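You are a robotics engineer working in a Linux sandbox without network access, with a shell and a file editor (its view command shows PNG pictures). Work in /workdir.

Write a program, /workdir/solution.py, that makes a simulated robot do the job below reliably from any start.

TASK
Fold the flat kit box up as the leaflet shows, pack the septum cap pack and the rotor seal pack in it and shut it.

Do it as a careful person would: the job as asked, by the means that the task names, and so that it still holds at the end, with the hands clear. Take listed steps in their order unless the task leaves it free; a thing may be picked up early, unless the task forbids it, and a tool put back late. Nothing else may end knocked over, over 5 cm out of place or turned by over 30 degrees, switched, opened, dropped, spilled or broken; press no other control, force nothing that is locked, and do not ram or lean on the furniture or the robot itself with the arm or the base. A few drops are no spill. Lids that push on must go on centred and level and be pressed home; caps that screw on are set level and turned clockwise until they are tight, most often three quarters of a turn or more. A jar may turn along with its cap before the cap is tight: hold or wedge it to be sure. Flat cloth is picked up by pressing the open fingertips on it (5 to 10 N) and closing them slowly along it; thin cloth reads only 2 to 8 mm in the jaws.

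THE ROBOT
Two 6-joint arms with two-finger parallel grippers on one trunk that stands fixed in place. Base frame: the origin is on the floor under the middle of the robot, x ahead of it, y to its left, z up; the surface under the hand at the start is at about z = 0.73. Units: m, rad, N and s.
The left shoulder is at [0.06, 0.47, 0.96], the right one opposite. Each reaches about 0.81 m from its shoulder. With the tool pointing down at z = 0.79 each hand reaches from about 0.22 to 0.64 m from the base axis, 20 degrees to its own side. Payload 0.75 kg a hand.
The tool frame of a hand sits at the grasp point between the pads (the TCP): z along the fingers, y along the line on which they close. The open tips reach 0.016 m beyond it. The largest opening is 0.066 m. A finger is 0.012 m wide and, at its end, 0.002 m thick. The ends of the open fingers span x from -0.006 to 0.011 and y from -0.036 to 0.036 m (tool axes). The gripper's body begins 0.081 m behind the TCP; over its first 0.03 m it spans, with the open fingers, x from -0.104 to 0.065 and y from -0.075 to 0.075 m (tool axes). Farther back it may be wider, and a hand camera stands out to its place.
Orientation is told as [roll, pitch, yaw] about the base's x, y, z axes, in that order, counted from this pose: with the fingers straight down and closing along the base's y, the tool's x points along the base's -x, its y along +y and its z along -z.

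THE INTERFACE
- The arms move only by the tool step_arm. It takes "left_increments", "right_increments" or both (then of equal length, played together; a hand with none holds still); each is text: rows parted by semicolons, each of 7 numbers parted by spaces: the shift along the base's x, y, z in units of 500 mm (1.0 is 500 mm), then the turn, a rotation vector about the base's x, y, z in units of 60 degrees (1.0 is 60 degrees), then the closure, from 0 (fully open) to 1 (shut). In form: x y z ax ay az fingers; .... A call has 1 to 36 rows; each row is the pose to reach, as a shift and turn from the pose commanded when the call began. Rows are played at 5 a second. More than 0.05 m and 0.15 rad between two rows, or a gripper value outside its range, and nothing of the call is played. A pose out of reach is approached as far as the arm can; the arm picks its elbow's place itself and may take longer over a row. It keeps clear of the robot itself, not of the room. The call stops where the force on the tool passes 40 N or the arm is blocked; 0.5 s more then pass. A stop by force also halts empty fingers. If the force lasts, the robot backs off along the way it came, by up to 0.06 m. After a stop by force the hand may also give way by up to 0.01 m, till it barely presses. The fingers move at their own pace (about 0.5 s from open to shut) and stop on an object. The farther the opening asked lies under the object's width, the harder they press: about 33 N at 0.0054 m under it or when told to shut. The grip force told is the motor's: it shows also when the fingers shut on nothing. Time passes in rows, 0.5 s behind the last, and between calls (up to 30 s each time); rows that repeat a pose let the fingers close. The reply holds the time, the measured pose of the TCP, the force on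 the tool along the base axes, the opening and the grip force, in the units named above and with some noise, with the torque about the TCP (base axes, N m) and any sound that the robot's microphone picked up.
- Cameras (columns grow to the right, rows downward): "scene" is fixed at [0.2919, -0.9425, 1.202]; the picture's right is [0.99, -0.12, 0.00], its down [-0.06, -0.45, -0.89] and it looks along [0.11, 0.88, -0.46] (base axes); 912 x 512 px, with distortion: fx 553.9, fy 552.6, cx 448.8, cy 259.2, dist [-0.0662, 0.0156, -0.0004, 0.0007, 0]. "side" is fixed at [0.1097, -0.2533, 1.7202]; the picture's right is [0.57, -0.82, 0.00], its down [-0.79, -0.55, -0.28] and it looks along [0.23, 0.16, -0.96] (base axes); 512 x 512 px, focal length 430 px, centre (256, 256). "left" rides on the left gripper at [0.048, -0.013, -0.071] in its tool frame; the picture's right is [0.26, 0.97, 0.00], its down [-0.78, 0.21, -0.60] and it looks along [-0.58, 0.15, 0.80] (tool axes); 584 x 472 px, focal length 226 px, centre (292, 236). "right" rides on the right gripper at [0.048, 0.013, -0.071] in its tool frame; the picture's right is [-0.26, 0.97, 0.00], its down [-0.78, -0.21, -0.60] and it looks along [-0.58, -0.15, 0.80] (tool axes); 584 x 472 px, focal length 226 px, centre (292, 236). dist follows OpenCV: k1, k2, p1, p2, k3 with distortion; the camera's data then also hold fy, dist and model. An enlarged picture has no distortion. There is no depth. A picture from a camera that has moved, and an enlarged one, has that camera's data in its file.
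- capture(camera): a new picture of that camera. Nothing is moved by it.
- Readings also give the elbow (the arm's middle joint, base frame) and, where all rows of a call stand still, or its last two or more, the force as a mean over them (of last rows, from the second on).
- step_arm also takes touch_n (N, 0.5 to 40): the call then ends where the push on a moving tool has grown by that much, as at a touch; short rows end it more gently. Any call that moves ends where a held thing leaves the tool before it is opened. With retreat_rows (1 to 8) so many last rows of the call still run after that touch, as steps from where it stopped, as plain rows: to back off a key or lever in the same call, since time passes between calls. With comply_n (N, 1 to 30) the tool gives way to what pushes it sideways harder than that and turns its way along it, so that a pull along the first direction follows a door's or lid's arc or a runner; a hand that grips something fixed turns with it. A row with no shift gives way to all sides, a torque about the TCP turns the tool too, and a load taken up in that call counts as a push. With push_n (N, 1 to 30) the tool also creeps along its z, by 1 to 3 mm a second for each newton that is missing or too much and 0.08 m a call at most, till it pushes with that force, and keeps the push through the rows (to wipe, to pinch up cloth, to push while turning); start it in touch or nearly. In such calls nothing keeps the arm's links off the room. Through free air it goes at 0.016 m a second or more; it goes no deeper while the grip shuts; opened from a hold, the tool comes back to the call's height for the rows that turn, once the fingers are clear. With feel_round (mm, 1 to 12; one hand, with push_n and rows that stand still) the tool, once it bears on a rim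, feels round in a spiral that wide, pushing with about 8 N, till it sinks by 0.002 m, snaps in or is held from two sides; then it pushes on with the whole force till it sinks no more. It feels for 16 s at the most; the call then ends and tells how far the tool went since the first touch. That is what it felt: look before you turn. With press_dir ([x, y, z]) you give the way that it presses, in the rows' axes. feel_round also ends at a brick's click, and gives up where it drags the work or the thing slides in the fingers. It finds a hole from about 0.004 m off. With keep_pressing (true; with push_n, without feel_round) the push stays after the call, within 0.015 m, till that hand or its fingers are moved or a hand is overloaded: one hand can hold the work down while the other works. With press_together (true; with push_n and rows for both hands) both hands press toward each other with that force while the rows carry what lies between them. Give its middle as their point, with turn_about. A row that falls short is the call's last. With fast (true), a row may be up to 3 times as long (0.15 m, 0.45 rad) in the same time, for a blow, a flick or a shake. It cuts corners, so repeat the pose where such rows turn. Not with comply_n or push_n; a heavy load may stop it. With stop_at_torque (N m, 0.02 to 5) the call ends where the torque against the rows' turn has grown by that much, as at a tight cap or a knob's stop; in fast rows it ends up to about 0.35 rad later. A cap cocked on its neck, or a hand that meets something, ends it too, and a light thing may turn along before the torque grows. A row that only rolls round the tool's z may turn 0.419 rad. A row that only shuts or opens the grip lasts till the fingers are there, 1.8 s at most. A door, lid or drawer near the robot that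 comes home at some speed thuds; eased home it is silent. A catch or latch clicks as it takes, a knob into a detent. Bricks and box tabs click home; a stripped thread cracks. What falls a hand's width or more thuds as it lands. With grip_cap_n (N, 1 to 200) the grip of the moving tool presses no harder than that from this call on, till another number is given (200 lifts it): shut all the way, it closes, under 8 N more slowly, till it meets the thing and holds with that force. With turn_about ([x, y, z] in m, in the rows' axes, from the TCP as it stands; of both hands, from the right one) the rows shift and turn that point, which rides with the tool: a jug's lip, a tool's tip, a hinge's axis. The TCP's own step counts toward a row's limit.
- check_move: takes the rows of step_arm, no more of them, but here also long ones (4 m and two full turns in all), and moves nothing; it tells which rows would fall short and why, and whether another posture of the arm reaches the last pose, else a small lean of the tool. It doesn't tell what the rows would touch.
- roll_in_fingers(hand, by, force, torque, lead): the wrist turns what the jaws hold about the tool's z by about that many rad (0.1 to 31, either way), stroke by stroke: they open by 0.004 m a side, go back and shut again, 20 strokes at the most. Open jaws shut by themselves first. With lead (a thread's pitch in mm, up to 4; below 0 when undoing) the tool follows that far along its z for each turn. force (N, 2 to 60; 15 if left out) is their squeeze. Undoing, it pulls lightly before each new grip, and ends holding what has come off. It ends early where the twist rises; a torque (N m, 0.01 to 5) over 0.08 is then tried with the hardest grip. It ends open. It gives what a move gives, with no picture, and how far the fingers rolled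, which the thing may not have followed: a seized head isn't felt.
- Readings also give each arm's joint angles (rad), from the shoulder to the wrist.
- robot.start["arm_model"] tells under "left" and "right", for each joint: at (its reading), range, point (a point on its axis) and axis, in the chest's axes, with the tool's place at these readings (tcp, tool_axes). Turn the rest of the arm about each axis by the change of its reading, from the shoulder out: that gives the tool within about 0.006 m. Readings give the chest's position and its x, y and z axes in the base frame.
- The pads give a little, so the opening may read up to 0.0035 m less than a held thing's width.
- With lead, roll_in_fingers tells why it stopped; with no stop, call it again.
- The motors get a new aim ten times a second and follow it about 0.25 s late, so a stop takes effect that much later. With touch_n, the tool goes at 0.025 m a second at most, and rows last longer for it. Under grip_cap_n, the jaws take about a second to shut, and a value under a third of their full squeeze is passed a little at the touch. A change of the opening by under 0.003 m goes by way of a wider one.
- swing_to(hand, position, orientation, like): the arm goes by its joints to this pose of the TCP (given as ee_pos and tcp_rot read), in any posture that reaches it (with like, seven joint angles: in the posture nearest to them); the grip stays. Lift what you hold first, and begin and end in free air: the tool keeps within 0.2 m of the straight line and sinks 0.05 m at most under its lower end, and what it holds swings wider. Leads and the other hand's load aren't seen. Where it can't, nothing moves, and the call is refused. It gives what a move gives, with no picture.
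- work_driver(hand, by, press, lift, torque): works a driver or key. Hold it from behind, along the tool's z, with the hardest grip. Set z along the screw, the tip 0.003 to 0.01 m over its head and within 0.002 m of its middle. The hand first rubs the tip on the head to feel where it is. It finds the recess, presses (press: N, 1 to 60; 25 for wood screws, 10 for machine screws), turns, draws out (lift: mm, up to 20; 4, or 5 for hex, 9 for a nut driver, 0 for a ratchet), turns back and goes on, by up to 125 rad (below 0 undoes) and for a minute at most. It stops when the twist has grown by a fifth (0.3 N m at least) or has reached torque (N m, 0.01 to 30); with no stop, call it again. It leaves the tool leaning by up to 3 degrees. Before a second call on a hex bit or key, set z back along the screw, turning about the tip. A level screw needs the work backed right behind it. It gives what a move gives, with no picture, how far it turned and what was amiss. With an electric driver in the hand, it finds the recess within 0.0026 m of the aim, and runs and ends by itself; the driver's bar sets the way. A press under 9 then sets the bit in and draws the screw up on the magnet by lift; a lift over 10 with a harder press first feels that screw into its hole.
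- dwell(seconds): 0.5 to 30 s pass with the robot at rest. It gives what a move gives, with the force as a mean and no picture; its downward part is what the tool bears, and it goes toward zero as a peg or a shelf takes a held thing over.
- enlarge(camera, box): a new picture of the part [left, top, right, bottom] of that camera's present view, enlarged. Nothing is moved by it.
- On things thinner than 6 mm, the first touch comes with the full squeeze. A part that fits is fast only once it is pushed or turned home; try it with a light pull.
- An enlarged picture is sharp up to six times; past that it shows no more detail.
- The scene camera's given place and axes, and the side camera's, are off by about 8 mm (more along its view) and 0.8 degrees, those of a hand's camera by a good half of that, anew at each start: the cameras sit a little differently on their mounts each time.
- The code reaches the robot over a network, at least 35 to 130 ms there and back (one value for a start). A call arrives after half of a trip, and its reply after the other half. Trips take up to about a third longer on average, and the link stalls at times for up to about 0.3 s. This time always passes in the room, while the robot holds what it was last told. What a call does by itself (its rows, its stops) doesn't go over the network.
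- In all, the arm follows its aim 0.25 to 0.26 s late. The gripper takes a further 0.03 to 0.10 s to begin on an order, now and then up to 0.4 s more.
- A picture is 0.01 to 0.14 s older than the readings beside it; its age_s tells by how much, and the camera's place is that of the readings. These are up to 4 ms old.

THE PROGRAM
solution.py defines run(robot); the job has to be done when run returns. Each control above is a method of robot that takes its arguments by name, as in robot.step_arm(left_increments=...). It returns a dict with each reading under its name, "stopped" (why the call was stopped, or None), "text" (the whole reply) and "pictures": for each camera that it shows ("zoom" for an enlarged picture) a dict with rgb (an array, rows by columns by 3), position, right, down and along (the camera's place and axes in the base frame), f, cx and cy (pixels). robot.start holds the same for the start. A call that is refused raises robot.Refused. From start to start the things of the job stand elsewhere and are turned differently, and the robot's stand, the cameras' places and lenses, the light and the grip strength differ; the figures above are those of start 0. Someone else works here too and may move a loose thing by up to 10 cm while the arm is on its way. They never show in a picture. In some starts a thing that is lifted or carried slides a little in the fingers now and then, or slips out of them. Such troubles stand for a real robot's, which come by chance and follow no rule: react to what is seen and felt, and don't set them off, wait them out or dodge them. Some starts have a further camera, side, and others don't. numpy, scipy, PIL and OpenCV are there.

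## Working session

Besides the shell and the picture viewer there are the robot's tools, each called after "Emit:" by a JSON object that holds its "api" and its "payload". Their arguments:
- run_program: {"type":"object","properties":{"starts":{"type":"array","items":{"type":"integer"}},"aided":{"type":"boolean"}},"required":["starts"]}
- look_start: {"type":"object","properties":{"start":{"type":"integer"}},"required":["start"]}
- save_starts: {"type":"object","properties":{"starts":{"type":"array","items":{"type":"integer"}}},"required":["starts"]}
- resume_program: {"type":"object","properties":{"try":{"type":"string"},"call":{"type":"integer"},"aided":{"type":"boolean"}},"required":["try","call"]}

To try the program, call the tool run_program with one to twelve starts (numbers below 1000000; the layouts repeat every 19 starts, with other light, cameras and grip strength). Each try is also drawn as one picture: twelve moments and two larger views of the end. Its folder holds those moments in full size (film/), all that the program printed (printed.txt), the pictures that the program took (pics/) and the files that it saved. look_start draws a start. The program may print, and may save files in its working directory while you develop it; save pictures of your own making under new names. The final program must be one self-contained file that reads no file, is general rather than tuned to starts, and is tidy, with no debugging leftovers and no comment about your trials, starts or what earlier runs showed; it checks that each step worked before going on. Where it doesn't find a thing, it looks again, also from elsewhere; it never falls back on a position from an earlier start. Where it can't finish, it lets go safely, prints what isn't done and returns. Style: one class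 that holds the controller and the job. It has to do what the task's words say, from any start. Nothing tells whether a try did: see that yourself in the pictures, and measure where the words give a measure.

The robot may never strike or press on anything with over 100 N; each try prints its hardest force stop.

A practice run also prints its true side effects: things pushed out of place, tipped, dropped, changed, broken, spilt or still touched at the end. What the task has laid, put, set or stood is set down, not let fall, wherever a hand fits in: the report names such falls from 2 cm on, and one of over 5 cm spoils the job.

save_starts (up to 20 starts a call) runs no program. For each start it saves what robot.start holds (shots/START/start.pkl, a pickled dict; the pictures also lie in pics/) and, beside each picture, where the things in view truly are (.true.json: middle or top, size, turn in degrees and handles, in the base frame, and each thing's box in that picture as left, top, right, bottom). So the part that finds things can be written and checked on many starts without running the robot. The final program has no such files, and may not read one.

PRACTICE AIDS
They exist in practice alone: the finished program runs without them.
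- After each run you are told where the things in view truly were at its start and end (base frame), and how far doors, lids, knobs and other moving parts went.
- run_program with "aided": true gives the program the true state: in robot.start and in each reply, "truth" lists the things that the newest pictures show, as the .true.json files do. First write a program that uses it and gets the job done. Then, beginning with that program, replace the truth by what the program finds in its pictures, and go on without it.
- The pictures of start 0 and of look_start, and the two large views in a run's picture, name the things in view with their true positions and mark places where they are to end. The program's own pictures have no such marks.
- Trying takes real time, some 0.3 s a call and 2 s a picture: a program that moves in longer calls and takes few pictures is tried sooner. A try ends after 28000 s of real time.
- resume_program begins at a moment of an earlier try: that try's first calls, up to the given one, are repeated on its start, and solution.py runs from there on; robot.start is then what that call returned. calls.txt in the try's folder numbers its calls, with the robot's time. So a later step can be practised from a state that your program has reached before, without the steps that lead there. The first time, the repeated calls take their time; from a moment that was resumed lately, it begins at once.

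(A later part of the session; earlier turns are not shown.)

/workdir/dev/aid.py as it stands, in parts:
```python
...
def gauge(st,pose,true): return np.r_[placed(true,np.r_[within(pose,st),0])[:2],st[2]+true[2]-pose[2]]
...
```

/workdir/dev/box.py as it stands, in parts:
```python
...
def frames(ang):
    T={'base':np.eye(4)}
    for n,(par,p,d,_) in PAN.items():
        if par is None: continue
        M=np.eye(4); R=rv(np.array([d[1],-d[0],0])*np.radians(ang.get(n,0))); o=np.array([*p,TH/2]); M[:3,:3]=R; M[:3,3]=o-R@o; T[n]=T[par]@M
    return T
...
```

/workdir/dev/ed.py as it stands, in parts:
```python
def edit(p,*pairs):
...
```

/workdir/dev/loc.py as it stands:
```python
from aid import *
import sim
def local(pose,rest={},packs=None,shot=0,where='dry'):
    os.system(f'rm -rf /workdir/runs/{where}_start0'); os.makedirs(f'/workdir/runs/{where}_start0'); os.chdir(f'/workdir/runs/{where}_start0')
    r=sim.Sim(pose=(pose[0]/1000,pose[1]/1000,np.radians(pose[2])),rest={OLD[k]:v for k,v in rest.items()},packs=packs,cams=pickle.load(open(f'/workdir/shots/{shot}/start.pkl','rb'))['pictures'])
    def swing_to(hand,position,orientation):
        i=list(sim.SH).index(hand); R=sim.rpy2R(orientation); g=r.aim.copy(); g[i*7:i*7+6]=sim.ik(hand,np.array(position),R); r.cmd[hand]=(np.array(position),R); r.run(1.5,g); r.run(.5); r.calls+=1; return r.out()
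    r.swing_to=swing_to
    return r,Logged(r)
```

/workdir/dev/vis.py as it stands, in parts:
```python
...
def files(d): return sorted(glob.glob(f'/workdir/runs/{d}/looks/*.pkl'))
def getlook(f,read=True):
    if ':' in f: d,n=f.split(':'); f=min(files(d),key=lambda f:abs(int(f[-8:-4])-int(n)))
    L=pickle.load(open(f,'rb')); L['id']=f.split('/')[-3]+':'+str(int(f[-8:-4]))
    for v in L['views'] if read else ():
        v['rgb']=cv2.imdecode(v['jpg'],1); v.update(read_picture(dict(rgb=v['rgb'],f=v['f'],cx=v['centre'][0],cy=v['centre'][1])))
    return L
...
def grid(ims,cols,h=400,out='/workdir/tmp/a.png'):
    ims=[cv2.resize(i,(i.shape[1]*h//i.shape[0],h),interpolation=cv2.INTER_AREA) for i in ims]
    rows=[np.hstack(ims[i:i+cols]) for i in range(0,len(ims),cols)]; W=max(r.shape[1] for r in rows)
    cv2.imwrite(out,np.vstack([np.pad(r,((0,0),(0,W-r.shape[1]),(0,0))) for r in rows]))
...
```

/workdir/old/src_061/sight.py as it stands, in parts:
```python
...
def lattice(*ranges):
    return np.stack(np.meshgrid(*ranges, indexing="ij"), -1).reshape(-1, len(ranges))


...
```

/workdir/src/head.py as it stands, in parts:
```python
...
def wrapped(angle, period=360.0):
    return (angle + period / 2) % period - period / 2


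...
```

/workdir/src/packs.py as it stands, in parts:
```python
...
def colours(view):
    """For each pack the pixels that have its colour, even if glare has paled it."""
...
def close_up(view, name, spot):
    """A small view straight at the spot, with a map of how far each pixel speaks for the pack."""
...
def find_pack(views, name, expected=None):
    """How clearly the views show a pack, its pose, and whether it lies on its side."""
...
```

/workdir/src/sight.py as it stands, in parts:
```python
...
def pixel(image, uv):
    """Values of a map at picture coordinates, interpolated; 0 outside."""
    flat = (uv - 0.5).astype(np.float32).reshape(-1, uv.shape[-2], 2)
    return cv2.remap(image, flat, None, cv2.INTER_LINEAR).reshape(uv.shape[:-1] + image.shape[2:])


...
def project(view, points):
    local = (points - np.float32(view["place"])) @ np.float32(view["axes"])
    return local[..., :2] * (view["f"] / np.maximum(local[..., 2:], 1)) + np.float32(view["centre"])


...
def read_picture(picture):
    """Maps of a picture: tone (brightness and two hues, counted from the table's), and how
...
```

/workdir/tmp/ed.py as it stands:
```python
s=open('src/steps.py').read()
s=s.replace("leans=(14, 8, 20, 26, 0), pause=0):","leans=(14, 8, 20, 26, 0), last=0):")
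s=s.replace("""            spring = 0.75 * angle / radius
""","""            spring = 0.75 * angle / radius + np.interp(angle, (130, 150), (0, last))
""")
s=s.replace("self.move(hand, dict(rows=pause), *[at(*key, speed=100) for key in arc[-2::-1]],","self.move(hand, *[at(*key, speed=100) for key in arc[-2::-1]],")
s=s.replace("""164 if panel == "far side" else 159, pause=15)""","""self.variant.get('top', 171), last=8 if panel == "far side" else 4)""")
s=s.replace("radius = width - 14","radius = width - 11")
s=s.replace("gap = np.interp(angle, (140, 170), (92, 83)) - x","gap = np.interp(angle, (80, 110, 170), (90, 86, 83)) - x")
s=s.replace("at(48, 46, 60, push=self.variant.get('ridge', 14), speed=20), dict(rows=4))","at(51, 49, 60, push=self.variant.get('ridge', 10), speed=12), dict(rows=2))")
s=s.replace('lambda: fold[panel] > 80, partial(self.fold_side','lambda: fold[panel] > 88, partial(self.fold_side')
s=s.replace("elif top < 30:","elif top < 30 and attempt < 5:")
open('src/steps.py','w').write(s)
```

```bash
cd /workdir; cat dev/t2.py; cat dev/logs.py; sed -n 1,200p dev/sim.py | head -150; ls dev
```

```text
from loc import *
F={'far side':89,'near side':89,'front wall':90,'wall top':90,'inner wall':90,'far front ear':90,'near front ear':90,'far back ear':90,'near back ear':90,'far wing':95,'near wing':90,'flap':68}
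r,s=local((400,82,0),F,packs=((.48,.21,0),(.58,.15,-1.57)),where='dry2')
s.box=np.array([400,82,0.]); s.fold.update(F); s.loose=list(PACKS); s.folded=['far side','near side']
for n in PACKS: s.locate(n)
s.look(); on=False
for name,*st in s.steps():
    on=on or 'raise' in name
    if on: s.achieve(*st)
s.withdraw()
# compact view of a run's logs: one line a step
import sys,glob,re
for d in sorted(glob.glob(f'/workdir/runs/{sys.argv[1]}'+('' if '_' in sys.argv[1] else '_start*'))):
    out=[]; tag=None
    for l in open(d+'/log.txt'):
        l=l.strip(); m=re.match(r'(\d+) t=(\d+) (.*?): (.*?) ?\[(.*)\]',l)
        if m:
            if m[3]!=tag: tag=m[3]; out.append(f'\n {m[1]} {tag[:14]}:')
            out.append(' '+m[4].strip()+' |')
        else: out.append(' <'+re.sub(r'\s+',' ',l)[:80]+'>')
    print('==',d.split('/')[-1],''.join(out))
# rough local physics model with the robot's interface (no pictures)
import sys,os,runpy,mujoco; sys.path.insert(0,'/workdir/dev')
from ctl import *
from scipy.spatial import ConvexHull
S=lambda v:' '.join(f'{x:.6g}' for x in np.ravel(v))
FING=[(x,y,0) for x in(-3.5,8.5) for y in(0,1.5)]+[(x,y,62) for x in(-22,27) for y in(0,24)]+[(x,y,72) for x in(-25,30) for y in(0,24)]+[(x,y,90) for x in(-12,16) for y in(0,22)]
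HAND={'rail':((-25,25),(-70,70),(88,125)),'cam':((32,65),(-28,28),(85,110)),'d405':((-108,-58),(-23,23),(113,160)),'neck':((-60,30),(-30,30),(125,216))}
LEN={'front':163,'top':157,'inner':157,'back':162,'lid':154,'flap':143,'side':136,'fear':43,'bear':43,'wing':119}
KH=.03/np.radians(15)/136
def build(pose,ang0={},packs=None,mu=.35):
    A='';W=''
    def panel(n):
        nonlocal A
        par,p,d,poly=PAN[n]; P=np.array(poly,float)
        if n=='inner': P=P[np.abs(P[:,1]-176)>.1]
        V=np.array([(*q,z) for q in P for z in(0,3)])/1000
        A+=f'<mesh name="{n}" vertex="{S(V)}"/>'; s=f'<geom name="{n}" type="mesh" mesh="{n}" density="170" friction="{mu}"/>'
        bx=lambda nm,x0,x1,y0,y1:f'<geom name="{nm}" type="box" pos="{S([(x0+x1)/2e3,(y0+y1)/2e3,.0015])}" size="{S([abs(x1-x0)/2e3,(y1-y0)/2e3,.0015])}" density="170" friction="{mu}"/>'
        if n=='base': s=bx('base',-81.5,81.5,-71.7,62.8)+bx('b1',-81.5,81.5,67.4,71.6)+bx('b2',-26.5,26.5,62.8,67.4)+bx('b3',63.5,81.5,62.8,67.4)+bx('b4',-81.5,-63.5,62.8,67.4)
        if n=='inner': s+=bx('t1',28.5,61.5,173,175.9)+bx('t2',-61.5,-28.5,173,175.9)
        if par: k=KH*LEN[n.strip("+-")]; s=f'<joint name="{n}" pos="{S([p[0]/1000,p[1]/1000,.0015])}" axis="{d[1]} {-d[0]} 0" stiffness="{k}" damping="{k*.03}" armature="2e-5" range="-1 3.1"/>'+s
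        else: s='<freejoint name="box"/>'+s
        for c in PAN:
            if PAN[c][0]==n: s+=panel(c)
        return f'<body name="{n}"'+(f' pos="{pose[0]} {pose[1]} .73" euler="0 0 {pose[2]}"' if not par else '')+f'>{s}</body>'
    W+=panel('base'); E='';U=''
    for i,(sz,p) in enumerate(zip(((.045,.024,.012),(.039,.021,.011)),packs or((.56,.2,0),(.56,.12,0)))):
        W+=f'<body name="pack{i}" pos="{p[0]} {p[1]} {.73+sz[2]}" euler="0 0 {p[2]}"><freejoint/><geom name="pack{i}" type="box" size="{S(sz)}" mass=".04" friction=".5"/></body>'
    for sy in(1,-1): A+=f'<mesh name="f{sy}" vertex="{S([(x/1e3,sy*y/1e3,.016-h/1e3) for x,y,h in FING])}"/>'
    for h in SH:
        g=SG[h]; J=lambda i,ax:f'<joint name="{h}{i}" axis="{ax}" frictionloss="{BAND[i]*KJ[i]*1.1}" damping="{KJ[i]*.06}" armature="{KJ[i]*.0008}" solreffriction=".004 1" solimpfriction=".9995 .9999 .001"/>'
        I=lambda m:f'<inertial pos="0 0 .05" mass="{m}" diaginertia=".002 .002 .002"/>'
        H=''.join(f'<geom name="{h}_{n}" type="box" pos="{S([np.mean(x)/1e3,np.mean(y)/1e3,.016-np.mean(z)/1e3])}" size="{S([np.ptp(v)/2e3 for v in(x,y,z)])}" mass=".02"/>' for n,(x,y,z) in HAND.items())
        for sy in(1,-1): H+=f'<body name="{h}f{sy}" gravcomp="1"><joint name="{h}f{sy}" type="slide" axis="0 {sy} 0" range="0 .0335" damping="60" armature=".3"/><geom name="{h}_f{sy}" type="mesh" mesh="f{sy}" mass=".03" friction="1" priority="2"/></body>'
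        b=lambda p:f'<body gravcomp="1" pos="{S(p)}">'
        W+=b(SH[h])+J(0,f'0 0 {g}')+J(1,'0 1 0')+I(.8)+b([.06,0,.3])+J(2,'0 1 0')+I(.5)+f'<geom name="{h}_fore" type="capsule" size=".028" fromto="0 0 0 0 0 .29" contype="2" conaffinity="2"/>'+b([0,0,LF])+J(3,f'0 0 {g}')+J(4,'0 1 0')+J(5,f'0 0 {g}')+I(.3)+f'<body name="{h}" gravcomp="1" pos="0 0 {LW}">{H}</body></body></body></body>'
        E+=f'<joint joint1="{h}f1" joint2="{h}f-1" solref=".004 1"/>'
        U+=''.join(f'<position joint="{h}{i}" kp="{KJ[i]}"/>' for i in range(6))+f'<position joint="{h}f1" kp="12000" forcerange="-50 50"/>'
    X=''.join(f'<exclude body1="{h}f1" body2="{h}f-1"/>' for h in SH)
    return mujoco.MjModel.from_xml_string(f'''<mujoco><compiler angle="radian"/><option timestep=".001" cone="elliptic" impratio="10" integrator="implicitfast"/><default><geom solref=".004 1" solimp=".97 .99 .001"/></default><asset>{A}</asset>
<worldbody><geom name="table" type="box" pos=".6 0 .68" size=".4 1 .05" friction=".45" priority="1"/><geom name="platform" type="box" pos="0 0 .79" size=".18 .7 .04"/>{W}</worldbody><contact>{X}</contact><equality>{E}</equality><actuator>{U}</actuator></mujoco>''')
class Sim:
    class Refused(Exception): pass
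    def __init__(s,pose=(.36,-.02,0),rest={},packs=None,mu=float(os.environ.get('MU',.7)),err=None,cams=None):
        s.cams=cams
        s.m=build(pose,packs=packs,mu=mu); s.d=mujoco.MjData(s.m); m,d=s.m,s.d; s.N=[n for n in PAN if n!='base']; s.ia=np.array([m.joint(n).qposadr[0] for n in s.N])
        s.rest=np.radians([rest.get(n,0.) for n in s.N]); d.qpos[s.ia]=s.rest; s.ja={h:m.joint(h+'0').qposadr[0] for h in SH}; s.cmd={}; s.frames=[]; s.calls=0; s.latch=False
        s.err={h:np.zeros(6) for h in SH}; s.aim=np.zeros(14); s.touch={}; s.cap_n={}
        for i,h in enumerate(SH):
            p=np.array([.33,-.3*SG[h],.95]); q=ik(h,p,R0); d.qpos[s.ja[h]:s.ja[h]+6]=q; s.aim[i*7:i*7+6]=q; s.cmd[h]=fk(h,q); d.ctrl[i*7:i*7+6]=q
        s.f=s.aim.copy(); mujoco.mj_forward(m,d); s.start=s.out()
        if cams: s.start['pictures']={c:s.picture(c) for c in cams}
    def run(s,T,goal=None):
        m,d=s.m,s.d; n=round(T/.01); a0=s.aim.copy(); goal=a0 if goal is None else goal
        for k in range(n):
            s.aim=a0+(goal-a0)*(k+1)/n; s.aim[[6,13]]=goal[[6,13]]; s.f+=(s.aim-s.f)*.08; c=s.f.copy()
            for i,h in enumerate(SH): c[i*7:i*7+6]+=sag(c[i*7:i*7+6])+s.err[h]
            d.ctrl[:]=c; a=d.qpos[s.ia]; s.rest+=.02*(np.maximum(0,.6*(a-.21)-s.rest)+.5*np.minimum(0,a+.38-s.rest)); m.qpos_spring[s.ia]=s.rest
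            if not hasattr(s,'k0'): s.ji=[m.joint(n).id for n in s.N]; s.k0=m.jnt_stiffness[s.ji]*[1.6 if n=='top' else 1.3 for n in s.N]
            m.jnt_stiffness[s.ji]=s.k0*np.minimum(1,15.2/(np.degrees(s.rest).clip(0)/1.5+12))
            i=[s.N.index(n) for n in('front','top','inner')]
            if not s.latch and np.abs(np.degrees(a[i])-90).max()<float(os.environ.get('LATCH',8)) and abs(np.degrees(a[i]).sum()-270)<6 and abs(np.degrees(a[i[0]])-90)<6: s.latch=True; s.noise='heard: click, click'
            if s.latch:
                m.qpos_spring[s.ia[i]]=np.pi/2
                for n_ in('front','top','inner'): m.jnt_stiffness[m.joint(n_).id]=5; m.dof_damping[m.joint(n_).dofadr[0]]=.1
            mujoco.mj_step(m,d,10)
            if k%5==0:
                f=np.zeros(6)
                for j in range(d.ncon):
                    g=sorted(m.geom(int(x)).name for x in d.contact.geom[j]); hs=[x for x in g if '_' in x]
                    if hs and(len(hs)==2 or any(x[-2:] not in('f1','-1') for x in hs) or 'platform' in g): mujoco.mj_contactForce(m,d,j,f); key=(s.calls+1,*g); s.touch[key]=max(s.touch.get(key,0),f[0])
    def force(s,h):
        F=np.zeros(3); f=np.zeros(6); m,d=s.m,s.d
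        for j in range(d.ncon):
            for sg,g in zip((-1,1),d.contact.geom[j]):
                if m.geom(int(g)).name.startswith(h+'_'): mujoco.mj_contactForce(m,d,j,f); F+=sg*d.contact.frame[j].reshape(3,3).T@f[:3]
        return F
    def out(s,**k):
        m,d=s.m,s.d; r=dict(time_s=d.time,stopped=None,text=s.__dict__.pop('noise',''),**k)
        for i,h in enumerate(SH):
            q=d.qpos[s.ja[h]:s.ja[h]+6]-s.err[h]; p,R=fk(h,q); r.update({h+'_ee_pos':list(p),h+'_tcp_rot':list(R2rpy(R)),h+'_joint angles':list(np.insert(q,2,0)),h+'_contact_force':list(s.force(h)),h+'_gripper_width':2*d.qpos[s.ja[h]+6],h+'_grip_force':abs(d.actuator_force[i*7+6])/2})
        R=d.body('base').xmat.reshape(3,3); o=d.body('base').xpos
        T=[dict(name='flat kit box',centre=list(o+R[:,2]*.0015),yaw=np.degrees(np.arctan2(R[1,0],R[0,0]))+180,tilt=round(np.degrees(np.arccos(min(1,R[2,2])))))]
        for n,a in zip(s.N,d.qpos[s.ia]): T.append(dict(name='flat kit box '+TRUE[n],now=np.degrees(a),pivot=list(d.body(n).xpos+d.body(n).xmat.reshape(3,3)@[PIV[n.strip('+-')][0]/1000*(-1 if n[-1]=='-' else 1),PIV[n.strip('+-')][1]/1000,.0015])))
        for i,n in enumerate(('septum cap pack','rotor seal pack')): Q=d.body(f'pack{i}').xmat; T.append(dict(name=n,centre=list(d.body(f'pack{i}').xpos),yaw=np.degrees(np.arctan2(Q[3],Q[0]))))
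        r['truth']=T; return r
    def step_arm(s,**k):
        A={h:np.array([[float(x) for x in r.split()] for r in k[h+'_increments'].split(';')]) for h in SH if h+'_increments' in k}; c0=dict(s.cmd)
        for i,h in enumerate(SH):
            if h in A and 'grip_cap_n' in k: s.m.actuator_forcerange[i*7+6]=np.array([-2,2])*min(25,k['grip_cap_n'])
        for j in range(len(next(iter(A.values())))):
            goal=s.aim.copy()
            for i,h in enumerate(SH):
                if h in A:
                    a=A[h][j]; s.cmd[h]=(c0[h][0]+a[:3]*.5,rv(a[3:6]*np.pi/3)@c0[h][1]); q=ik(h,*s.cmd[h]); assert q is not None and margin(h,*s.cmd[h])>0,('unreachable',h,q)
                    goal[i*7:i*7+6]=q; goal[i*7+6]=.033*(1-a[6])-(.002 if a[6]>.99 else 0)
            s.run(.2,goal)
        s.run(.5); s.calls+=1; return s.out()
    def dwell(s,seconds): s.run(min(seconds,2)); s.calls+=1; return s.out()
    def capture(s,camera): s.calls+=1; return s.out(pictures={camera:s.picture(camera) if s.cams else None})
    def enlarge(s,camera,box): s.calls+=1; return s.out(pictures={'zoom':s.picture(camera,box)})
    def picture(s,cam,box=None):
        m,d=s.m,s.d; P=dict(s.cams[cam]); H,W=P['rgb'].shape[:2]; T=P
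        if cam in SH:
            g=-SG[cam]; ax=np.array([[g*.26,.97,0],[-.78,g*.21,-.6],[-.58,g*.15,.8]]); U,_,V=np.linalg.svd(ax); ax=U@V; q=d.qpos[s.ja[cam]:s.ja[cam]+6]; T=dict(P)
            for D,qq in((P,q-s.err[cam]),(T,q)):
                p,R=fk(cam,qq); D['position']=p+R@[.048,-g*.013,-.071]; D['right'],D['down'],D['along']=ax@R.T
        P.pop('dist',None); P.pop('fy',None)
        if box is not None:
            k=min(6,W/(box[2]-box[0]),H/(box[3]-box[1])); P['f']*=k; P['cx']=(P['cx']-box[0])*k; P['cy']=(P['cy']-box[1])*k; W,H=int((box[2]-box[0])*k),int((box[3]-box[1])*k)
        x,y=np.meshgrid((np.arange(W)+.5-P['cx'])/P['f'],(np.arange(H)+.5-P['cy'])/P['f']); V=x[...,None]*T['right']+y[...,None]*T['down']+T['along']; V/=np.linalg.norm(V,axis=2)[...,None]
        g=np.zeros(W*H,np.int32); D=np.zeros(W*H); Nn=np.zeros(W*H*3); grp=np.array([1,1,1,1,1,0],np.uint8); own=m.geom(cam+'_cam').id if cam in SH else None
        if own: m.geom_group[own]=5
        mujoco.mj_multiRay(m,d,np.array(T['position']),V.ravel(),grp,1,-1,g,D,Nn,W*H,10); Nn=Nn.reshape(-1,3)
        if own: m.geom_group[own]=0
        names=[m.geom(i).name for i in range(m.ngeom)]
        col=np.array([(35,35,38) if '_' in n or n=='platform' else (120,148,108) if n=="table" else (50,90,190) if n=='pack0' else (190,45,40) if n=='pack1' else (215,180,130) for n in names]+[(170,170,175)],float); im=col[g]
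        for i,n in enumerate(names):
            if n in PAN: im[(g==i)&(Nn@d.body(n).xmat.reshape(3,3)[:,2]<.5)]=(170,125,80)
        im=im*(.65+.35*np.clip(Nn@unit([.3,-.3,.9]),0,1))[:,None]
        P['rgb']=cv2.GaussianBlur(im.reshape(H,W,3),(0,0),.7).astype(np.uint8); return P
    def render(s,c,az=-60,el=35,dist=.6,half=.17,W=380,H=300):
        m,d=s.m,s.d; e=np.array([cosd(el)*cosd(az),cosd(el)*sind(az),sind(el)]); r=unit(np.cross([0,0,1],e)); u=np.cross(e,r); o=np.asarray(c,float)+e*dist
        x,y=np.meshgrid(np.linspace(-1,1,W)*half,np.linspace(1,-1,H)*half*H/W); V=x[...,None]*r+y[...,None]*u-e*dist; V/=np.linalg.norm(V,axis=2)[...,None]
        g=np.zeros(W*H,np.int32); D=np.zeros(W*H); Nn=np.zeros(W*H*3); grp=np.array([1,1,1,0,0,0],np.uint8); m.geom_group[m.geom('platform').id]=4
        mujoco.mj_multiRay(m,d,o,V.ravel(),grp,1,-1,g,D,Nn,W*H,10)
        col=np.array([(110,110,190) if n.startswith('left') else (190,120,110) if n.startswith('right') else (90,140,90) if n=='table' else (220,220,220) if 'pack' in n else (90,200,250) if 'ear' in n else (140,200,215) if 'wing' in n or n in('flap','top') else (120,180,230) for n in(m.geom(i).name for i in range(m.ngeom))]+[(255,255,255)],float)
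        im=(col[g]*(.55+.45*np.abs(Nn.reshape(-1,3)@unit([.3,-.5,.8])))[:,None]).reshape(H,W,3); g=g.reshape(H,W); im[(g!=np.roll(g,1,0))|(g!=np.roll(g,1,1))]*=.5
        return im.astype(np.uint8)
    def snap(s,tag,c,**k):
        im=s.render(c,**k); cv2.putText(im,str(tag),(4,14),0,.5,(0,0,0),1); s.frames.append(im)
    def finish(s,cols=4):
        for k,v in s.touch.items():
            if v>0: print('TOUCH',k,round(v,1))
        F=s.frames
        if F: F=F+[F[0]*0]*(-len(F)%cols); cv2.imwrite('/workdir/tmp/a.png',np.vstack([np.hstack(F[i:i+cols]) for i in range(0,len(F),cols)]))
def local(**k):
    os.makedirs('/workdir/tmp/dry',exist_ok=True); os.chdir('/workdir/tmp/dry'); r=Sim(**k); b=Ctl(r); b.logf=sys.stdout; return r,b
def localjob(view={},c=(0,0,30),**k):
    from job import Job
    os.makedirs('/workdir/tmp/dry',exist_ok=True); os.chdir('/workdir/tmp/dry'); r=Sim(**k); b=Job(r); b.logf=sys.stdout; b.see(); b.snap=lambda tag:r.snap(tag,b.B.p(*c),**view); return r,b
__pycache__
aid.py
box.py
cal1.py
cal2.py
col1.py
crstat.py
ctl.py
dry.py
ed.py
exp.py
id1.py
id2.py
id3.py
job.py
launcher.py
lib.py
lint.py
loc.py
logs.py
mont.py
p1.py
p2.py
p3.py
p4.py
p5.py
qe.py
showlook.py
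sim.py
t1.py
t2.py
t3.py
t4.py
t5.py
t6.py
topv.py
topv2.py
v1.py
v10.py
v11.py
v2.py
v3.py
v4.py
v5.py
v6.py
v7.py
v8.py
v9.py
vis.py
vis0.py
```

```bash
cd /workdir; python dev/logs.py 063_start41 | tail -5 | cut -c1-900; cat dev/p3.py; ls runs/063_start41/looks | tr '\n' ' '; cat dev/ed.py; cat dev/loc.py
```

```text
 314 far wing up: ffe=90 ns=90 q79 | fw=16 q80 | fw=97 q67 |
 345 flap up: flap=17 q66 | flap=62 (ERR y-3) q57 |
 367 near wing up: q74 | nw=17 q69 | nw=91 q64 |
 401 raise the back: lid=21 q68 | fbe=88 q67 v8 | q70 | back=39 lid=25 ffe=86 nfe=85 nbe=89 q60 | <PACK sep [494 250 -94] v13> <FAIL 470 out of reach locate/rows/solve>
 482 pack the septu: ffe=90 nfe=90 q61 | <PACK sep [495 249 -95] v13> <FAIL 504 out of reach locate/rows/solve> q65 | <PACK sep [495 249 -94] v13> <FAIL 538 out of reach locate/rows/solve> q68 | <PACK sep [495 249 -95] v13> <FAIL 572 out of reach locate/rows/solve> q67 | <PACK sep [495 249 -94] v13> <FAIL 606 out of reach locate/rows/solve> q67 | <PACK sep [495 249 -94] v13> <FAIL 640 out of reach locate/rows/solve> q66 | <PACK sep [494 250 -94] v13> <FAIL 674 out of reach locate/rows/solve> q66 | <PACK sep [494 249 -95] v13> <FAIL 708 out of reach locate/rows/solve> q66 | <PACK sep [496 249 -94] v13 ERR[4. 0. 2.]> <FAIL 742 out of reach locate/rows/solve> q68 | <PACK sep [495 249 -96] v13> <FAIL 776 out of reach locate/rows/solve> q65 | <NOT DONE pack the septum cap pack>
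from vis import *
ims=[]
for a in sys.argv[1:]:
    L=getlook(a); v=L['views'][-1] if len(L['views'])<4 else L['views'][0]
    print(L['id'],[(n[:3],find_pack([v],n)) for n in PACKS])
    ims+=[v['rgb'][...,::-1],(np.dstack([coloured(v,'septum cap pack')*1.0+(1-v['kinds'][...,2])*.3,v['kinds'][...,0]*.5+v['kinds'][...,1],coloured(v,'rotor seal pack')+v['kinds'][...,1]]).clip(0,1)*255).astype('u1')]
grid(ims,4,380)
0040.pkl 0044.pkl 0049.pkl 0054.pkl 0056.pkl 0064.pkl 0068.pkl 0079.pkl 0089.pkl 0104.pkl 0115.pkl 0123.pkl 0134.pkl 0144.pkl 0155.pkl 0165.pkl 0173.pkl 0184.pkl 0196.pkl 0215.pkl 0223.pkl 0235.pkl 0246.pkl 0259.pkl 0271.pkl 0282.pkl 0303.pkl 0314.pkl 0324.pkl 0335.pkl 0345.pkl 0356.pkl 0367.pkl 0377.pkl 0388.pkl 0401.pkl 0422.pkl 0434.pkl 0448.pkl 0470.pkl 0482.pkl 0504.pkl 0516.pkl 0538.pkl 0550.pkl 0572.pkl 0584.pkl 0606.pkl 0618.pkl 0640.pkl 0652.pkl 0674.pkl 0686.pkl 0708.pkl 0720.pkl 0742.pkl 0754.pkl 0776.pkl 0788.pkl def edit(p,*pairs):
    p=p if '/' in p else f'/workdir/src/{p}.py'; s=open(p).read()
    for a,b in zip(pairs[::2],pairs[1::2]):
        if isinstance(a,tuple):
            assert s.count(a[0])==1,a
            i=s.index(a[0]); j=s.index(a[1],i+1) if a[1] else len(s); s=s[:i]+b+s[j:]
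        else:
            assert s.count(a)==1,(s.count(a),a)
            s=s.replace(a,b)
    open(p,'w').write(s)
from aid import *
import sim
def local(pose,rest={},packs=None,shot=0,where='dry'):
    os.system(f'rm -rf /workdir/runs/{where}_start0'); os.makedirs(f'/workdir/runs/{where}_start0'); os.chdir(f'/workdir/runs/{where}_start0')
    r=sim.Sim(pose=(pose[0]/1000,pose[1]/1000,np.radians(pose[2])),rest={OLD[k]:v for k,v in rest.items()},packs=packs,cams=pickle.load(open(f'/workdir/shots/{shot}/start.pkl','rb'))['pictures'])
    def swing_to(hand,position,orientation):
        i=list(sim.SH).index(hand); R=sim.rpy2R(orientation); g=r.aim.copy(); g[i*7:i*7+6]=sim.ik(hand,np.array(position),R); r.cmd[hand]=(np.array(position),R); r.run(1.5,g); r.run(.5); r.calls+=1; return r.out()
    r.swing_to=swing_to
    return r,Logged(r)
```

```bash
cd /workdir/dev; cat vis.py; cat > p3.py <<'E'
from vis import *
ims=[]
for a in sys.argv[2:]:
    L=getlook(a.split('#')[0]); v=L['views'][int(a.split('#')[1]) if '#' in a else 0]; n=[n for n in PACKS if n[0]==sys.argv[1]][0]
    f=find_pack([v],n); print(L['id'],f); C=colours(v)
    c=close_up(dict(v,colours=C),n,f[1][:2])['gain']
    ims+=[v['rgb'][...,::-1],(np.dstack([C['septum cap pack']*1.0+(1-v['kinds'][...,2])*.3,v['kinds'][...,0]*.5+v['kinds'][...,1],C['rotor seal pack']+v['kinds'][...,1]]).clip(0,1)*255).astype('u1'),np.dstack([(c*127+128).clip(0,255).astype('u1')]*3)]
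grid(ims,3,330)
E
OMP_NUM_THREADS=1 python p3.py s 063_start41:470#0
```

```text
# offline access to recorded looks (runs 061 on)
import sys,glob,pickle,cv2,numpy as np,time,os
sys.path.insert(0,'/workdir/dev')
from aid import *
np.set_printoptions(precision=1,suppress=True,linewidth=220)
def files(d): return sorted(glob.glob(f'/workdir/runs/{d}/looks/*.pkl'))
def getlook(f,read=True):
    if ':' in f: d,n=f.split(':'); f=min(files(d),key=lambda f:abs(int(f[-8:-4])-int(n)))
    L=pickle.load(open(f,'rb')); L['id']=f.split('/')[-3]+':'+str(int(f[-8:-4]))
    for v in L['views'] if read else ():
        v['rgb']=cv2.imdecode(v['jpg'],1); v.update(read_picture(dict(rgb=v['rgb'],f=v['f'],cx=v['centre'][0],cy=v['centre'][1])))
    return L
def big(v,sc=2): return cv2.resize(v['rgb'][...,::-1],None,fx=sc,fy=sc,interpolation=cv2.INTER_CUBIC)
def overlay(v,st,sc=2,col=(0,255,255),im=None):
    im=big(v,sc) if im is None else im
    P,o,n=edge_points(st[None],FINE_EDGES,v['place']); s=in_sight(st[None],FINE_EDGES,P,v['place'])
    for u in project(v,P[s])*sc-.5:
        if np.abs(u).max()<5000: cv2.circle(im,tuple(np.round(u*8).astype(int)),10,col,-1,cv2.LINE_AA,3)
    return im
def grid(ims,cols,h=400,out='/workdir/tmp/a.png'):
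    ims=[cv2.resize(i,(i.shape[1]*h//i.shape[0],h),interpolation=cv2.INTER_AREA) for i in ims]
    rows=[np.hstack(ims[i:i+cols]) for i in range(0,len(ims),cols)]; W=max(r.shape[1] for r in rows)
    cv2.imwrite(out,np.vstack([np.pad(r,((0,0),(0,W-r.shape[1]),(0,0))) for r in rows]))
def diff(a,b,t=2): return ' '.join(f'{n}={b[i]:.0f}{a[i]-b[i]:+.1f}' for i,n in enumerate(['x','y','yaw']+[SHORT[n] for n in NAMES]) if abs(a[i]-b[i])>t)
if __name__=='__main__':
    ims=[]
    for a in sys.argv[1:]:
        L=getlook(a); print(L['id'],L['tag'],f"q{L['fit']:.2f}",L['state'].round().astype(int),'' if L['true'] is None else diff(L['state'],L['true']))
        ims+=[overlay(v,L['state']) if os.environ.get('OV') else big(v) for v in L['views'][-4:]]
    grid(ims,min(4,len(L['views'])),int(os.environ.get('H',380)))
063_start41:470 (np.float64(0.24787437733594353), array([488.1, 302.9, -79.3]), False)
```

View /workdir/tmp/a.png

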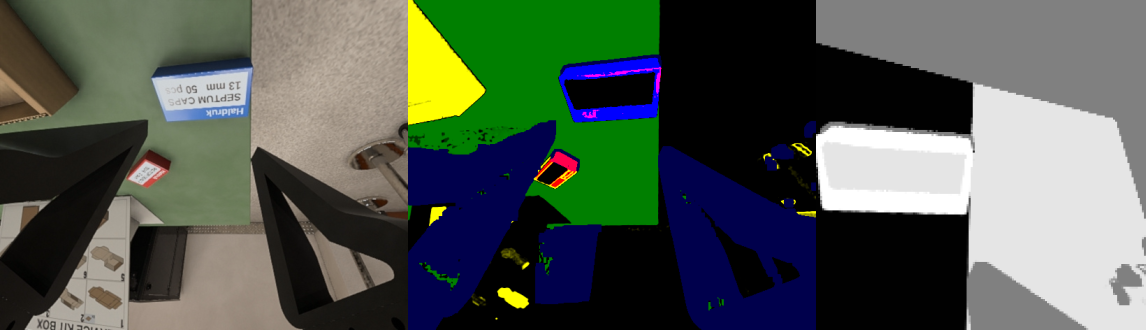

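```bash
cd /workdir/dev; cat > p6.py <<'E'
from vis import *
import collections
out=[]
for f in files(sys.argv[1] if len(sys.argv)>1 else '06[1-9]_start*'):
    L=getlook(f,False)
    if L['tag']!='locate' or not L['G'] or (len(L['views'])>8 and L['n']>480): continue
    L['views']=L['views'][-1:]; v=L['views'][0]
    if v['camera']!='left': continue
    v['rgb']=cv2.imdecode(v['jpg'],1); v.update(read_picture(dict(rgb=v['rgb'],f=v['f'],cx=v['centre'][0],cy=v['centre'][1])))
    ns=[n for n in L['packs'] if L['packs'][n] is not None and n in L['T']]
    if not ns: continue
    n=min(ns,key=lambda n:np.linalg.norm(L['packs'][n][:2]-v['place'][:2])); t=L['T'][n]
    q,p,s=find_pack([v],n,L['packs'][n]); e=gauge(p,*L['G'])-[*np.array(t['centre'][:2])*1000,t['yaw']]; e[2]=wrapped(e[2],180)
    out.append([q,*np.abs(e)])
    if q<.62 or np.abs(e).max()>4 or s: print(L['id'],n[:3],round(q,2),e,s)
out=np.array(out); print(len(out),np.round(np.median(out,0),2).tolist(),np.round(out.mean(0),2).tolist())
E
OMP_NUM_THREADS=1 python p6.py
python - <<'E'
from ed import edit
edit('packs',('def close_up','def fit_pack'),'''def close_up(view, name, spot):
    """A small view straight at the spot, with a map of how far each pixel speaks for the pack:
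    its colour does, and so does the label that this colour frames."""
    ahead = np.r_[spot, 12] - view["place"]
    distance = np.linalg.norm(ahead)
    right = np.cross(view["axes"][:, 1], ahead)
    axes = np.column_stack([right, np.cross(ahead, right), ahead])
    close = dict(view, f=0.7 * distance, centre=(80, 80), axes=axes / np.linalg.norm(axes, axis=0))
    rays = np.c_[lattice(*[np.arange(-79.5, 80)] * 2)[:, ::-1], np.full(160 ** 2, close["f"])]
    uv = project(view, view["place"] + rays @ close["axes"].T).reshape(160, 160, 2)
    table, card, known = cv2.split(pixel(view["kinds"], uv))
    own, anyone = (pixel(np.float32(mask), uv) for mask in (
        view["colours"][name], np.logical_or(*view["colours"].values())))
    framed = cv2.morphologyEx(np.uint8(own > 0.5), cv2.MORPH_OPEN, np.ones((2, 2)))
    if framed.any():
        cv2.fillConvexPoly(framed, cv2.convexHull(cv2.findNonZero(framed)), 1)
    label = np.where(cv2.dilate(framed, np.ones((5, 5))), 0.8, 0) * (known - table - card)
    return dict(close, gain=2 * own - anyone + (1 - anyone) * (label - table - 0.7 * card + 0.8 * card * 0))


''')
E
grep -n "def pixel" -A8 ../src/sight.py; grep -n "kinds" ../src/sight.py | head
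```

```text
24:def pixel(image, uv):
25-    """Values of a map at picture coordinates, interpolated; 0 outside."""
26-    flat = (uv - 0.5).astype(np.float32).reshape(-1, uv.shape[-2], 2)
27-    return cv2.remap(image, flat, None, cv2.INTER_LINEAR).reshape(uv.shape[:-1] + image.shape[2:])
28-
29-
30-def panel_at(points):
31-    """Number of the panel that covers each point of the flat blank; -1 for none."""
32-    cells = np.clip(points + [140, 300], 0, [279, 489]).astype(np.int16)
146:    return dict(tone=tone, cast=cast, kinds=cv2.merge([table * known, card * known, known]),
166:                near=pad(np.dstack(near)), kinds=pad(blurred(shrunk(view["kinds"]), width / 2)))
175:    height, width, _ = view["kinds"].shape
180:    kinds = view["kinds"].reshape(-1, 3)
181:    within, beyond, known = kinds[cell(inner)], kinds[cell(2 * uv - inner)], kinds[cell(uv), 2]
198:    gain = cv2.resize(view["kinds"] @ np.float32([-1, 1, 0]), None, fx=1 / 3, fy=1 / 3, interpolation=cv2.INTER_AREA)
241:    known = pixel(view["kinds"], project(view, places))[0, :, 2] > 0.5
266:    strength *= pixel(view["kinds"], line(-1.5))[..., 1] * pixel(view["kinds"], line(0))[..., 2]
311:    plan = sum(pixel(view["kinds"], project(view, ground)) @ np.float32([-1, 1, 0]) for view in views)
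332:    table, card, _ = pixel(view["kinds"], uv).TTraceback (most recent call last):
  File "/workdir/dev/p6.py", line 13, in <module>
    q,p,s=find_pack([v],n,L['packs'][n]); e=gauge(p,*L['G'])-[*np.array(t['centre'][:2])*1000,t['yaw']]; e[2]=wrapped(e[2],180)
                                            ~~~~~^^^^^^^^^^^
  File "/workdir/dev/aid.py", line 24, in gauge
    def gauge(st,pose,true): return np.r_[placed(true,np.r_[within(pose,st),0])[:2],st[2]+true[2]-pose[2]]
                                                            ~~~~~~^^^^^^^^^
  File "core", line 127, in within
IndexError: too many indices for array: array is 0-dimensional, but 1 were indexed
```

```bash
cd /workdir/dev; python - <<'E'
from ed import edit
edit('packs',('    label = np.where(cv2.dilate','\n\n\ndef fit_pack'),'''    label = cv2.dilate(framed, np.ones((5, 5))) * (0.8 * (known - table) - 0.7 * card)
    return dict(close, gain=2 * own - anyone + (1 - anyone) * (label - table))''')
edit('/workdir/dev/p6.py',"q,p,s=find_pack([v],n,L['packs'][n]);","q,p,s=find_pack([v],n,L['packs'][n])\n    if p is None: print(L['id'],'none'); continue\n   ")
E
OMP_NUM_THREADS=1 python p6.py; cat p2.py p4.py | head -50
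```

```text
061_start39:69 none
061_start39:99 none
063_start39:54 none
063_start39:66 rot 0.46 [-0.1 -0.7 -1.1] False
063_start39:74 rot 0.44 [-0.3  1.   0.1] False
063_start52:67 none
063_start52:75 none
063_start52:465 sep 0.8 [ 6.3 -1.3 -0.8] False
063_start56:66 none
063_start56:71 none
063_start56:73 none
063_start56:81 sep 0.0 [-13.1  -6.8  18. ] False
063_start56:457 sep 0.78 [ 5.5 -1.8  0.1] False
58 [0.8, 0.75, 0.77, 0.32] [0.78, 1.24, 0.92, 0.7]
from vis0 import *
from v8 import gauge
cams=os.environ.get('CAMS','left,scene').split(',')
for d in sorted(sum([glob.glob(f'/workdir/runs/{a}*') for a in sys.argv[1:]],[])):
    d=d.split('/')[-1]; pose,true,E=pickle.load(open(f'/workdir/tmp/cal_{d}.pkl','rb'))
    for f in files(d):
        L=getlook(f)
        if not L['tag'].startswith(tuple(os.environ.get('ONLY','survey').split(','))): continue
        V=[seen(v,E) for v in(shot(L,k) for k in L['pics'] if k not in L['holding'] and k in cams) if v]; o=f"{L['id']} {L['tag'][:12]}"
        for n in PACKS:
            t=time.time(); q,p,side=find_pack(V,n); t=time.time()-t
            if p is None: o+=f' | {n[:3]} none {n in L["T"]}'; continue
            e=gauge(p,pose,true)-L['packs'][n]; e[2]=wrapped(e[2],180); o+=f' | {n[:3]} q{q:.2f} {e} {"SIDE"*int(side)} {t:.1f}s'
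        print(o)
from vis import *
rng=np.random.default_rng(0); P={k:[] for k in('sep','rot','card','label')}; A={k:[] for k in P}
for d in sorted(glob.glob('/workdir/runs/061_*')):
    d=d.split('/')[-1]; Ls=[getlook(f) for f in files(d)]; packs=Ls[-1]['packs']; st=Ls[-1]['state']
    for L in Ls:
        if L['tag']!='locate': continue
        for v in L['views']:
            lg=np.log(blurred(v['rgb'].astype('f'),.7)+5); raw=np.dstack([lg[...,1],lg[...,0]-lg[...,1],lg[...,1]-lg[...,2]])
            def add(k,W):
                uv=project(v,W)[None]; ok=(pixel(v['kinds'],uv)[0,:,2]>.9)&(pixel(v['kinds'],uv)[0,:,0]<.5)
                P[k].append(pixel(v['tone'],uv)[0][ok]); A[k].append(pixel(raw,uv)[0][ok])
            for n,p in packs.items():
                l,w,h=PACKS[n]; add(n[:3],placed(p,lattice(np.linspace(-l/2+4,l/2-4,14),[-w/2+2,w/2-2],[h]))); add('label',placed(p,lattice([-20,0,20],[0],[h])))
            add('card',placed(st,lattice([-60,0,60],[-200,-100,0,100,150],[3])))
out=[]
for D,o in((P,0),(A,-.2)):
    im=np.full((700,900,3),255,'u1')
    for x in np.arange(-1,1.6,.1): cv2.line(im,(int(300+x*500),0),(int(300+x*500),700),(200,)*3 if abs(x)>.01 else (0,0,0)); cv2.line(im,(0,int(300-x*500)),(900,int(300-x*500)),(200,)*3 if abs(x)>.01 else (0,0,0))
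    for k,c in dict(sep=(255,0,0),rot=(0,0,255),card=(0,160,200),label=(0,0,0)).items():
        for t in np.vstack(D[k]): cv2.circle(im,(int(300+t[1]*500),int(300-t[2]*500)),2,c,-1)
    out.append(im)
grid(out,2,600)
```

```bash
cd /workdir/dev; OMP_NUM_THREADS=1 python p3.py r 063_start39:66#-1; cp ../tmp/a.png ../tmp/b.png; OMP_NUM_THREADS=1 python p3.py s 063_start52:465#-1; python -c "
import cv2,numpy as np
a=cv2.imread('../tmp/a.png');b=cv2.imread('../tmp/b.png');cv2.imwrite('../tmp/a.png',np.vstack([b,a]))"; python logs.py 063_start39 | head -3 | cut -c1-700
```

```text
063_start39:66 (np.float64(0.45524313755654605), array([412.3, 156.6,  35.1]), False)
063_start52:465 (np.float64(0.803948711298339), array([435.3,  48.5, -92. ]), False)
== 063_start39 
 44 survey: q77 | <PACK sep [282 208 -74] v3> <PACK rot [411 157 35] v3> <PACK sep [281 208 -74]> <PACK sep [241 280 -75] v2> <PACK rot [411 157 36]> <PACK rot [471 180 -35]> q86 |
 89 far side up: q86 | fs=4 q87 | q86 | fs=10 q88 | q77 | fs=85 ffe=-37 fbe=-37 q75 | fs=93 ffe=-41 fbe=-42 q76 |
```

View /workdir/tmp/a.png

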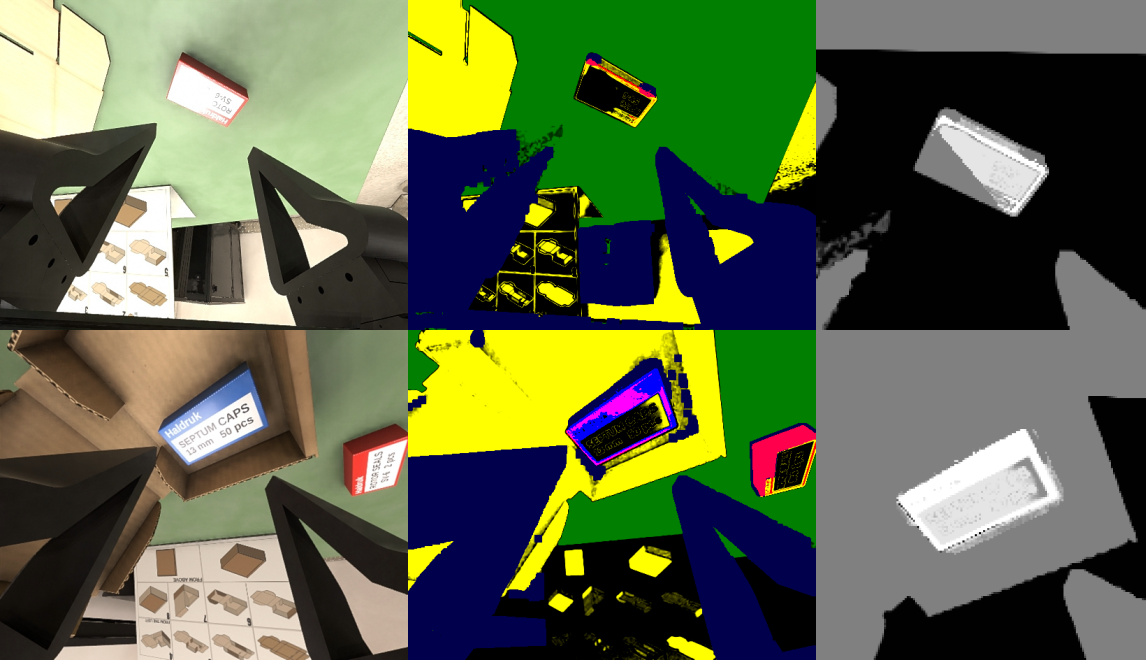

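```bash
cd /workdir/dev; python - <<'E'
from ed import edit
edit('packs',('    framed = cv2.morph','\n\n\ndef fit_pack'),'''    rest = (1 - anyone) * (known - table - card)
    _, patches, stats, _ = cv2.connectedComponentsWithStats(np.uint8(rest > 0.5), connectivity=4)
    label = rest * ((stats[patches, cv2.CC_STAT_AREA] < 3000) | (patches == 0))
    return dict(close, gain=2 * own - anyone + 0.8 * label - (1 - anyone) * (table + 0.2 * card))''',
'its colour does, and so does the label that this colour frames.','its colour does, and so does a small patch that is neither table nor card, like its label.')
edit('/workdir/dev/p6.py',"n=min(ns,key=lambda n:np.linalg.norm(L['packs'][n][:2]-v['place'][:2]))","n=min(ns,key=lambda n:np.linalg.norm(project(v,np.r_[L['packs'][n][:2],12])-[290,150]))")
E
OMP_NUM_THREADS=1 python p6.py; OMP_NUM_THREADS=1 python p2.py 060 2>&1 | cut -c1-170 | tail -20
```

```text
061_start39:99 rot 0.59 [-0.6  1.  -0.5] False
063_start39:54 rot 0.6 [-1.7  0.1 -0.2] False
063_start39:74 rot 0.57 [-1.3  1.5 -0.2] False
063_start48:501 sep 0.78 [ 4.8 -1.2  0.1] False
063_start52:465 sep 0.75 [ 5.3 -0.8 -0.1] False
063_start56:457 sep 0.74 [ 5.2 -1.8 -1.2] False
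66 [0.79, 0.68, 0.81, 0.43] [0.77, 0.94, 0.82, 0.44]
060_start1:41 survey | sep q0.56 [-0.2  0.1 -0.1]  0.1s | rot q0.37 [1.  1.7 2.5]  0.1s
060_start10:41 survey | sep q0.90 [0.3 0.3 0.6]  0.2s | rot q0.45 [0.7 1.8 5.1]  0.2s
060_start14:41 survey | sep q0.26 [-15.5  -5.1  52.5]  0.2s | rot q0.81 [-0.1 -0.3  0.3]  0.3s
060_start18:41 survey | sep q0.80 [0.5 0.3 0.2]  0.1s | rot q0.48 [2.  1.8 1.5]  0.1s
060_start3:41 survey | sep q0.62 [-1.1  0.1 -0.8]  0.1s | rot q0.34 [-0.7  2.6  0.3]  0.1s
060_start6:41 survey | sep q0.80 [0.8 0.6 0.4]  0.1s | rot q0.67 [-0.6  1.  -0.1]  0.1s
```

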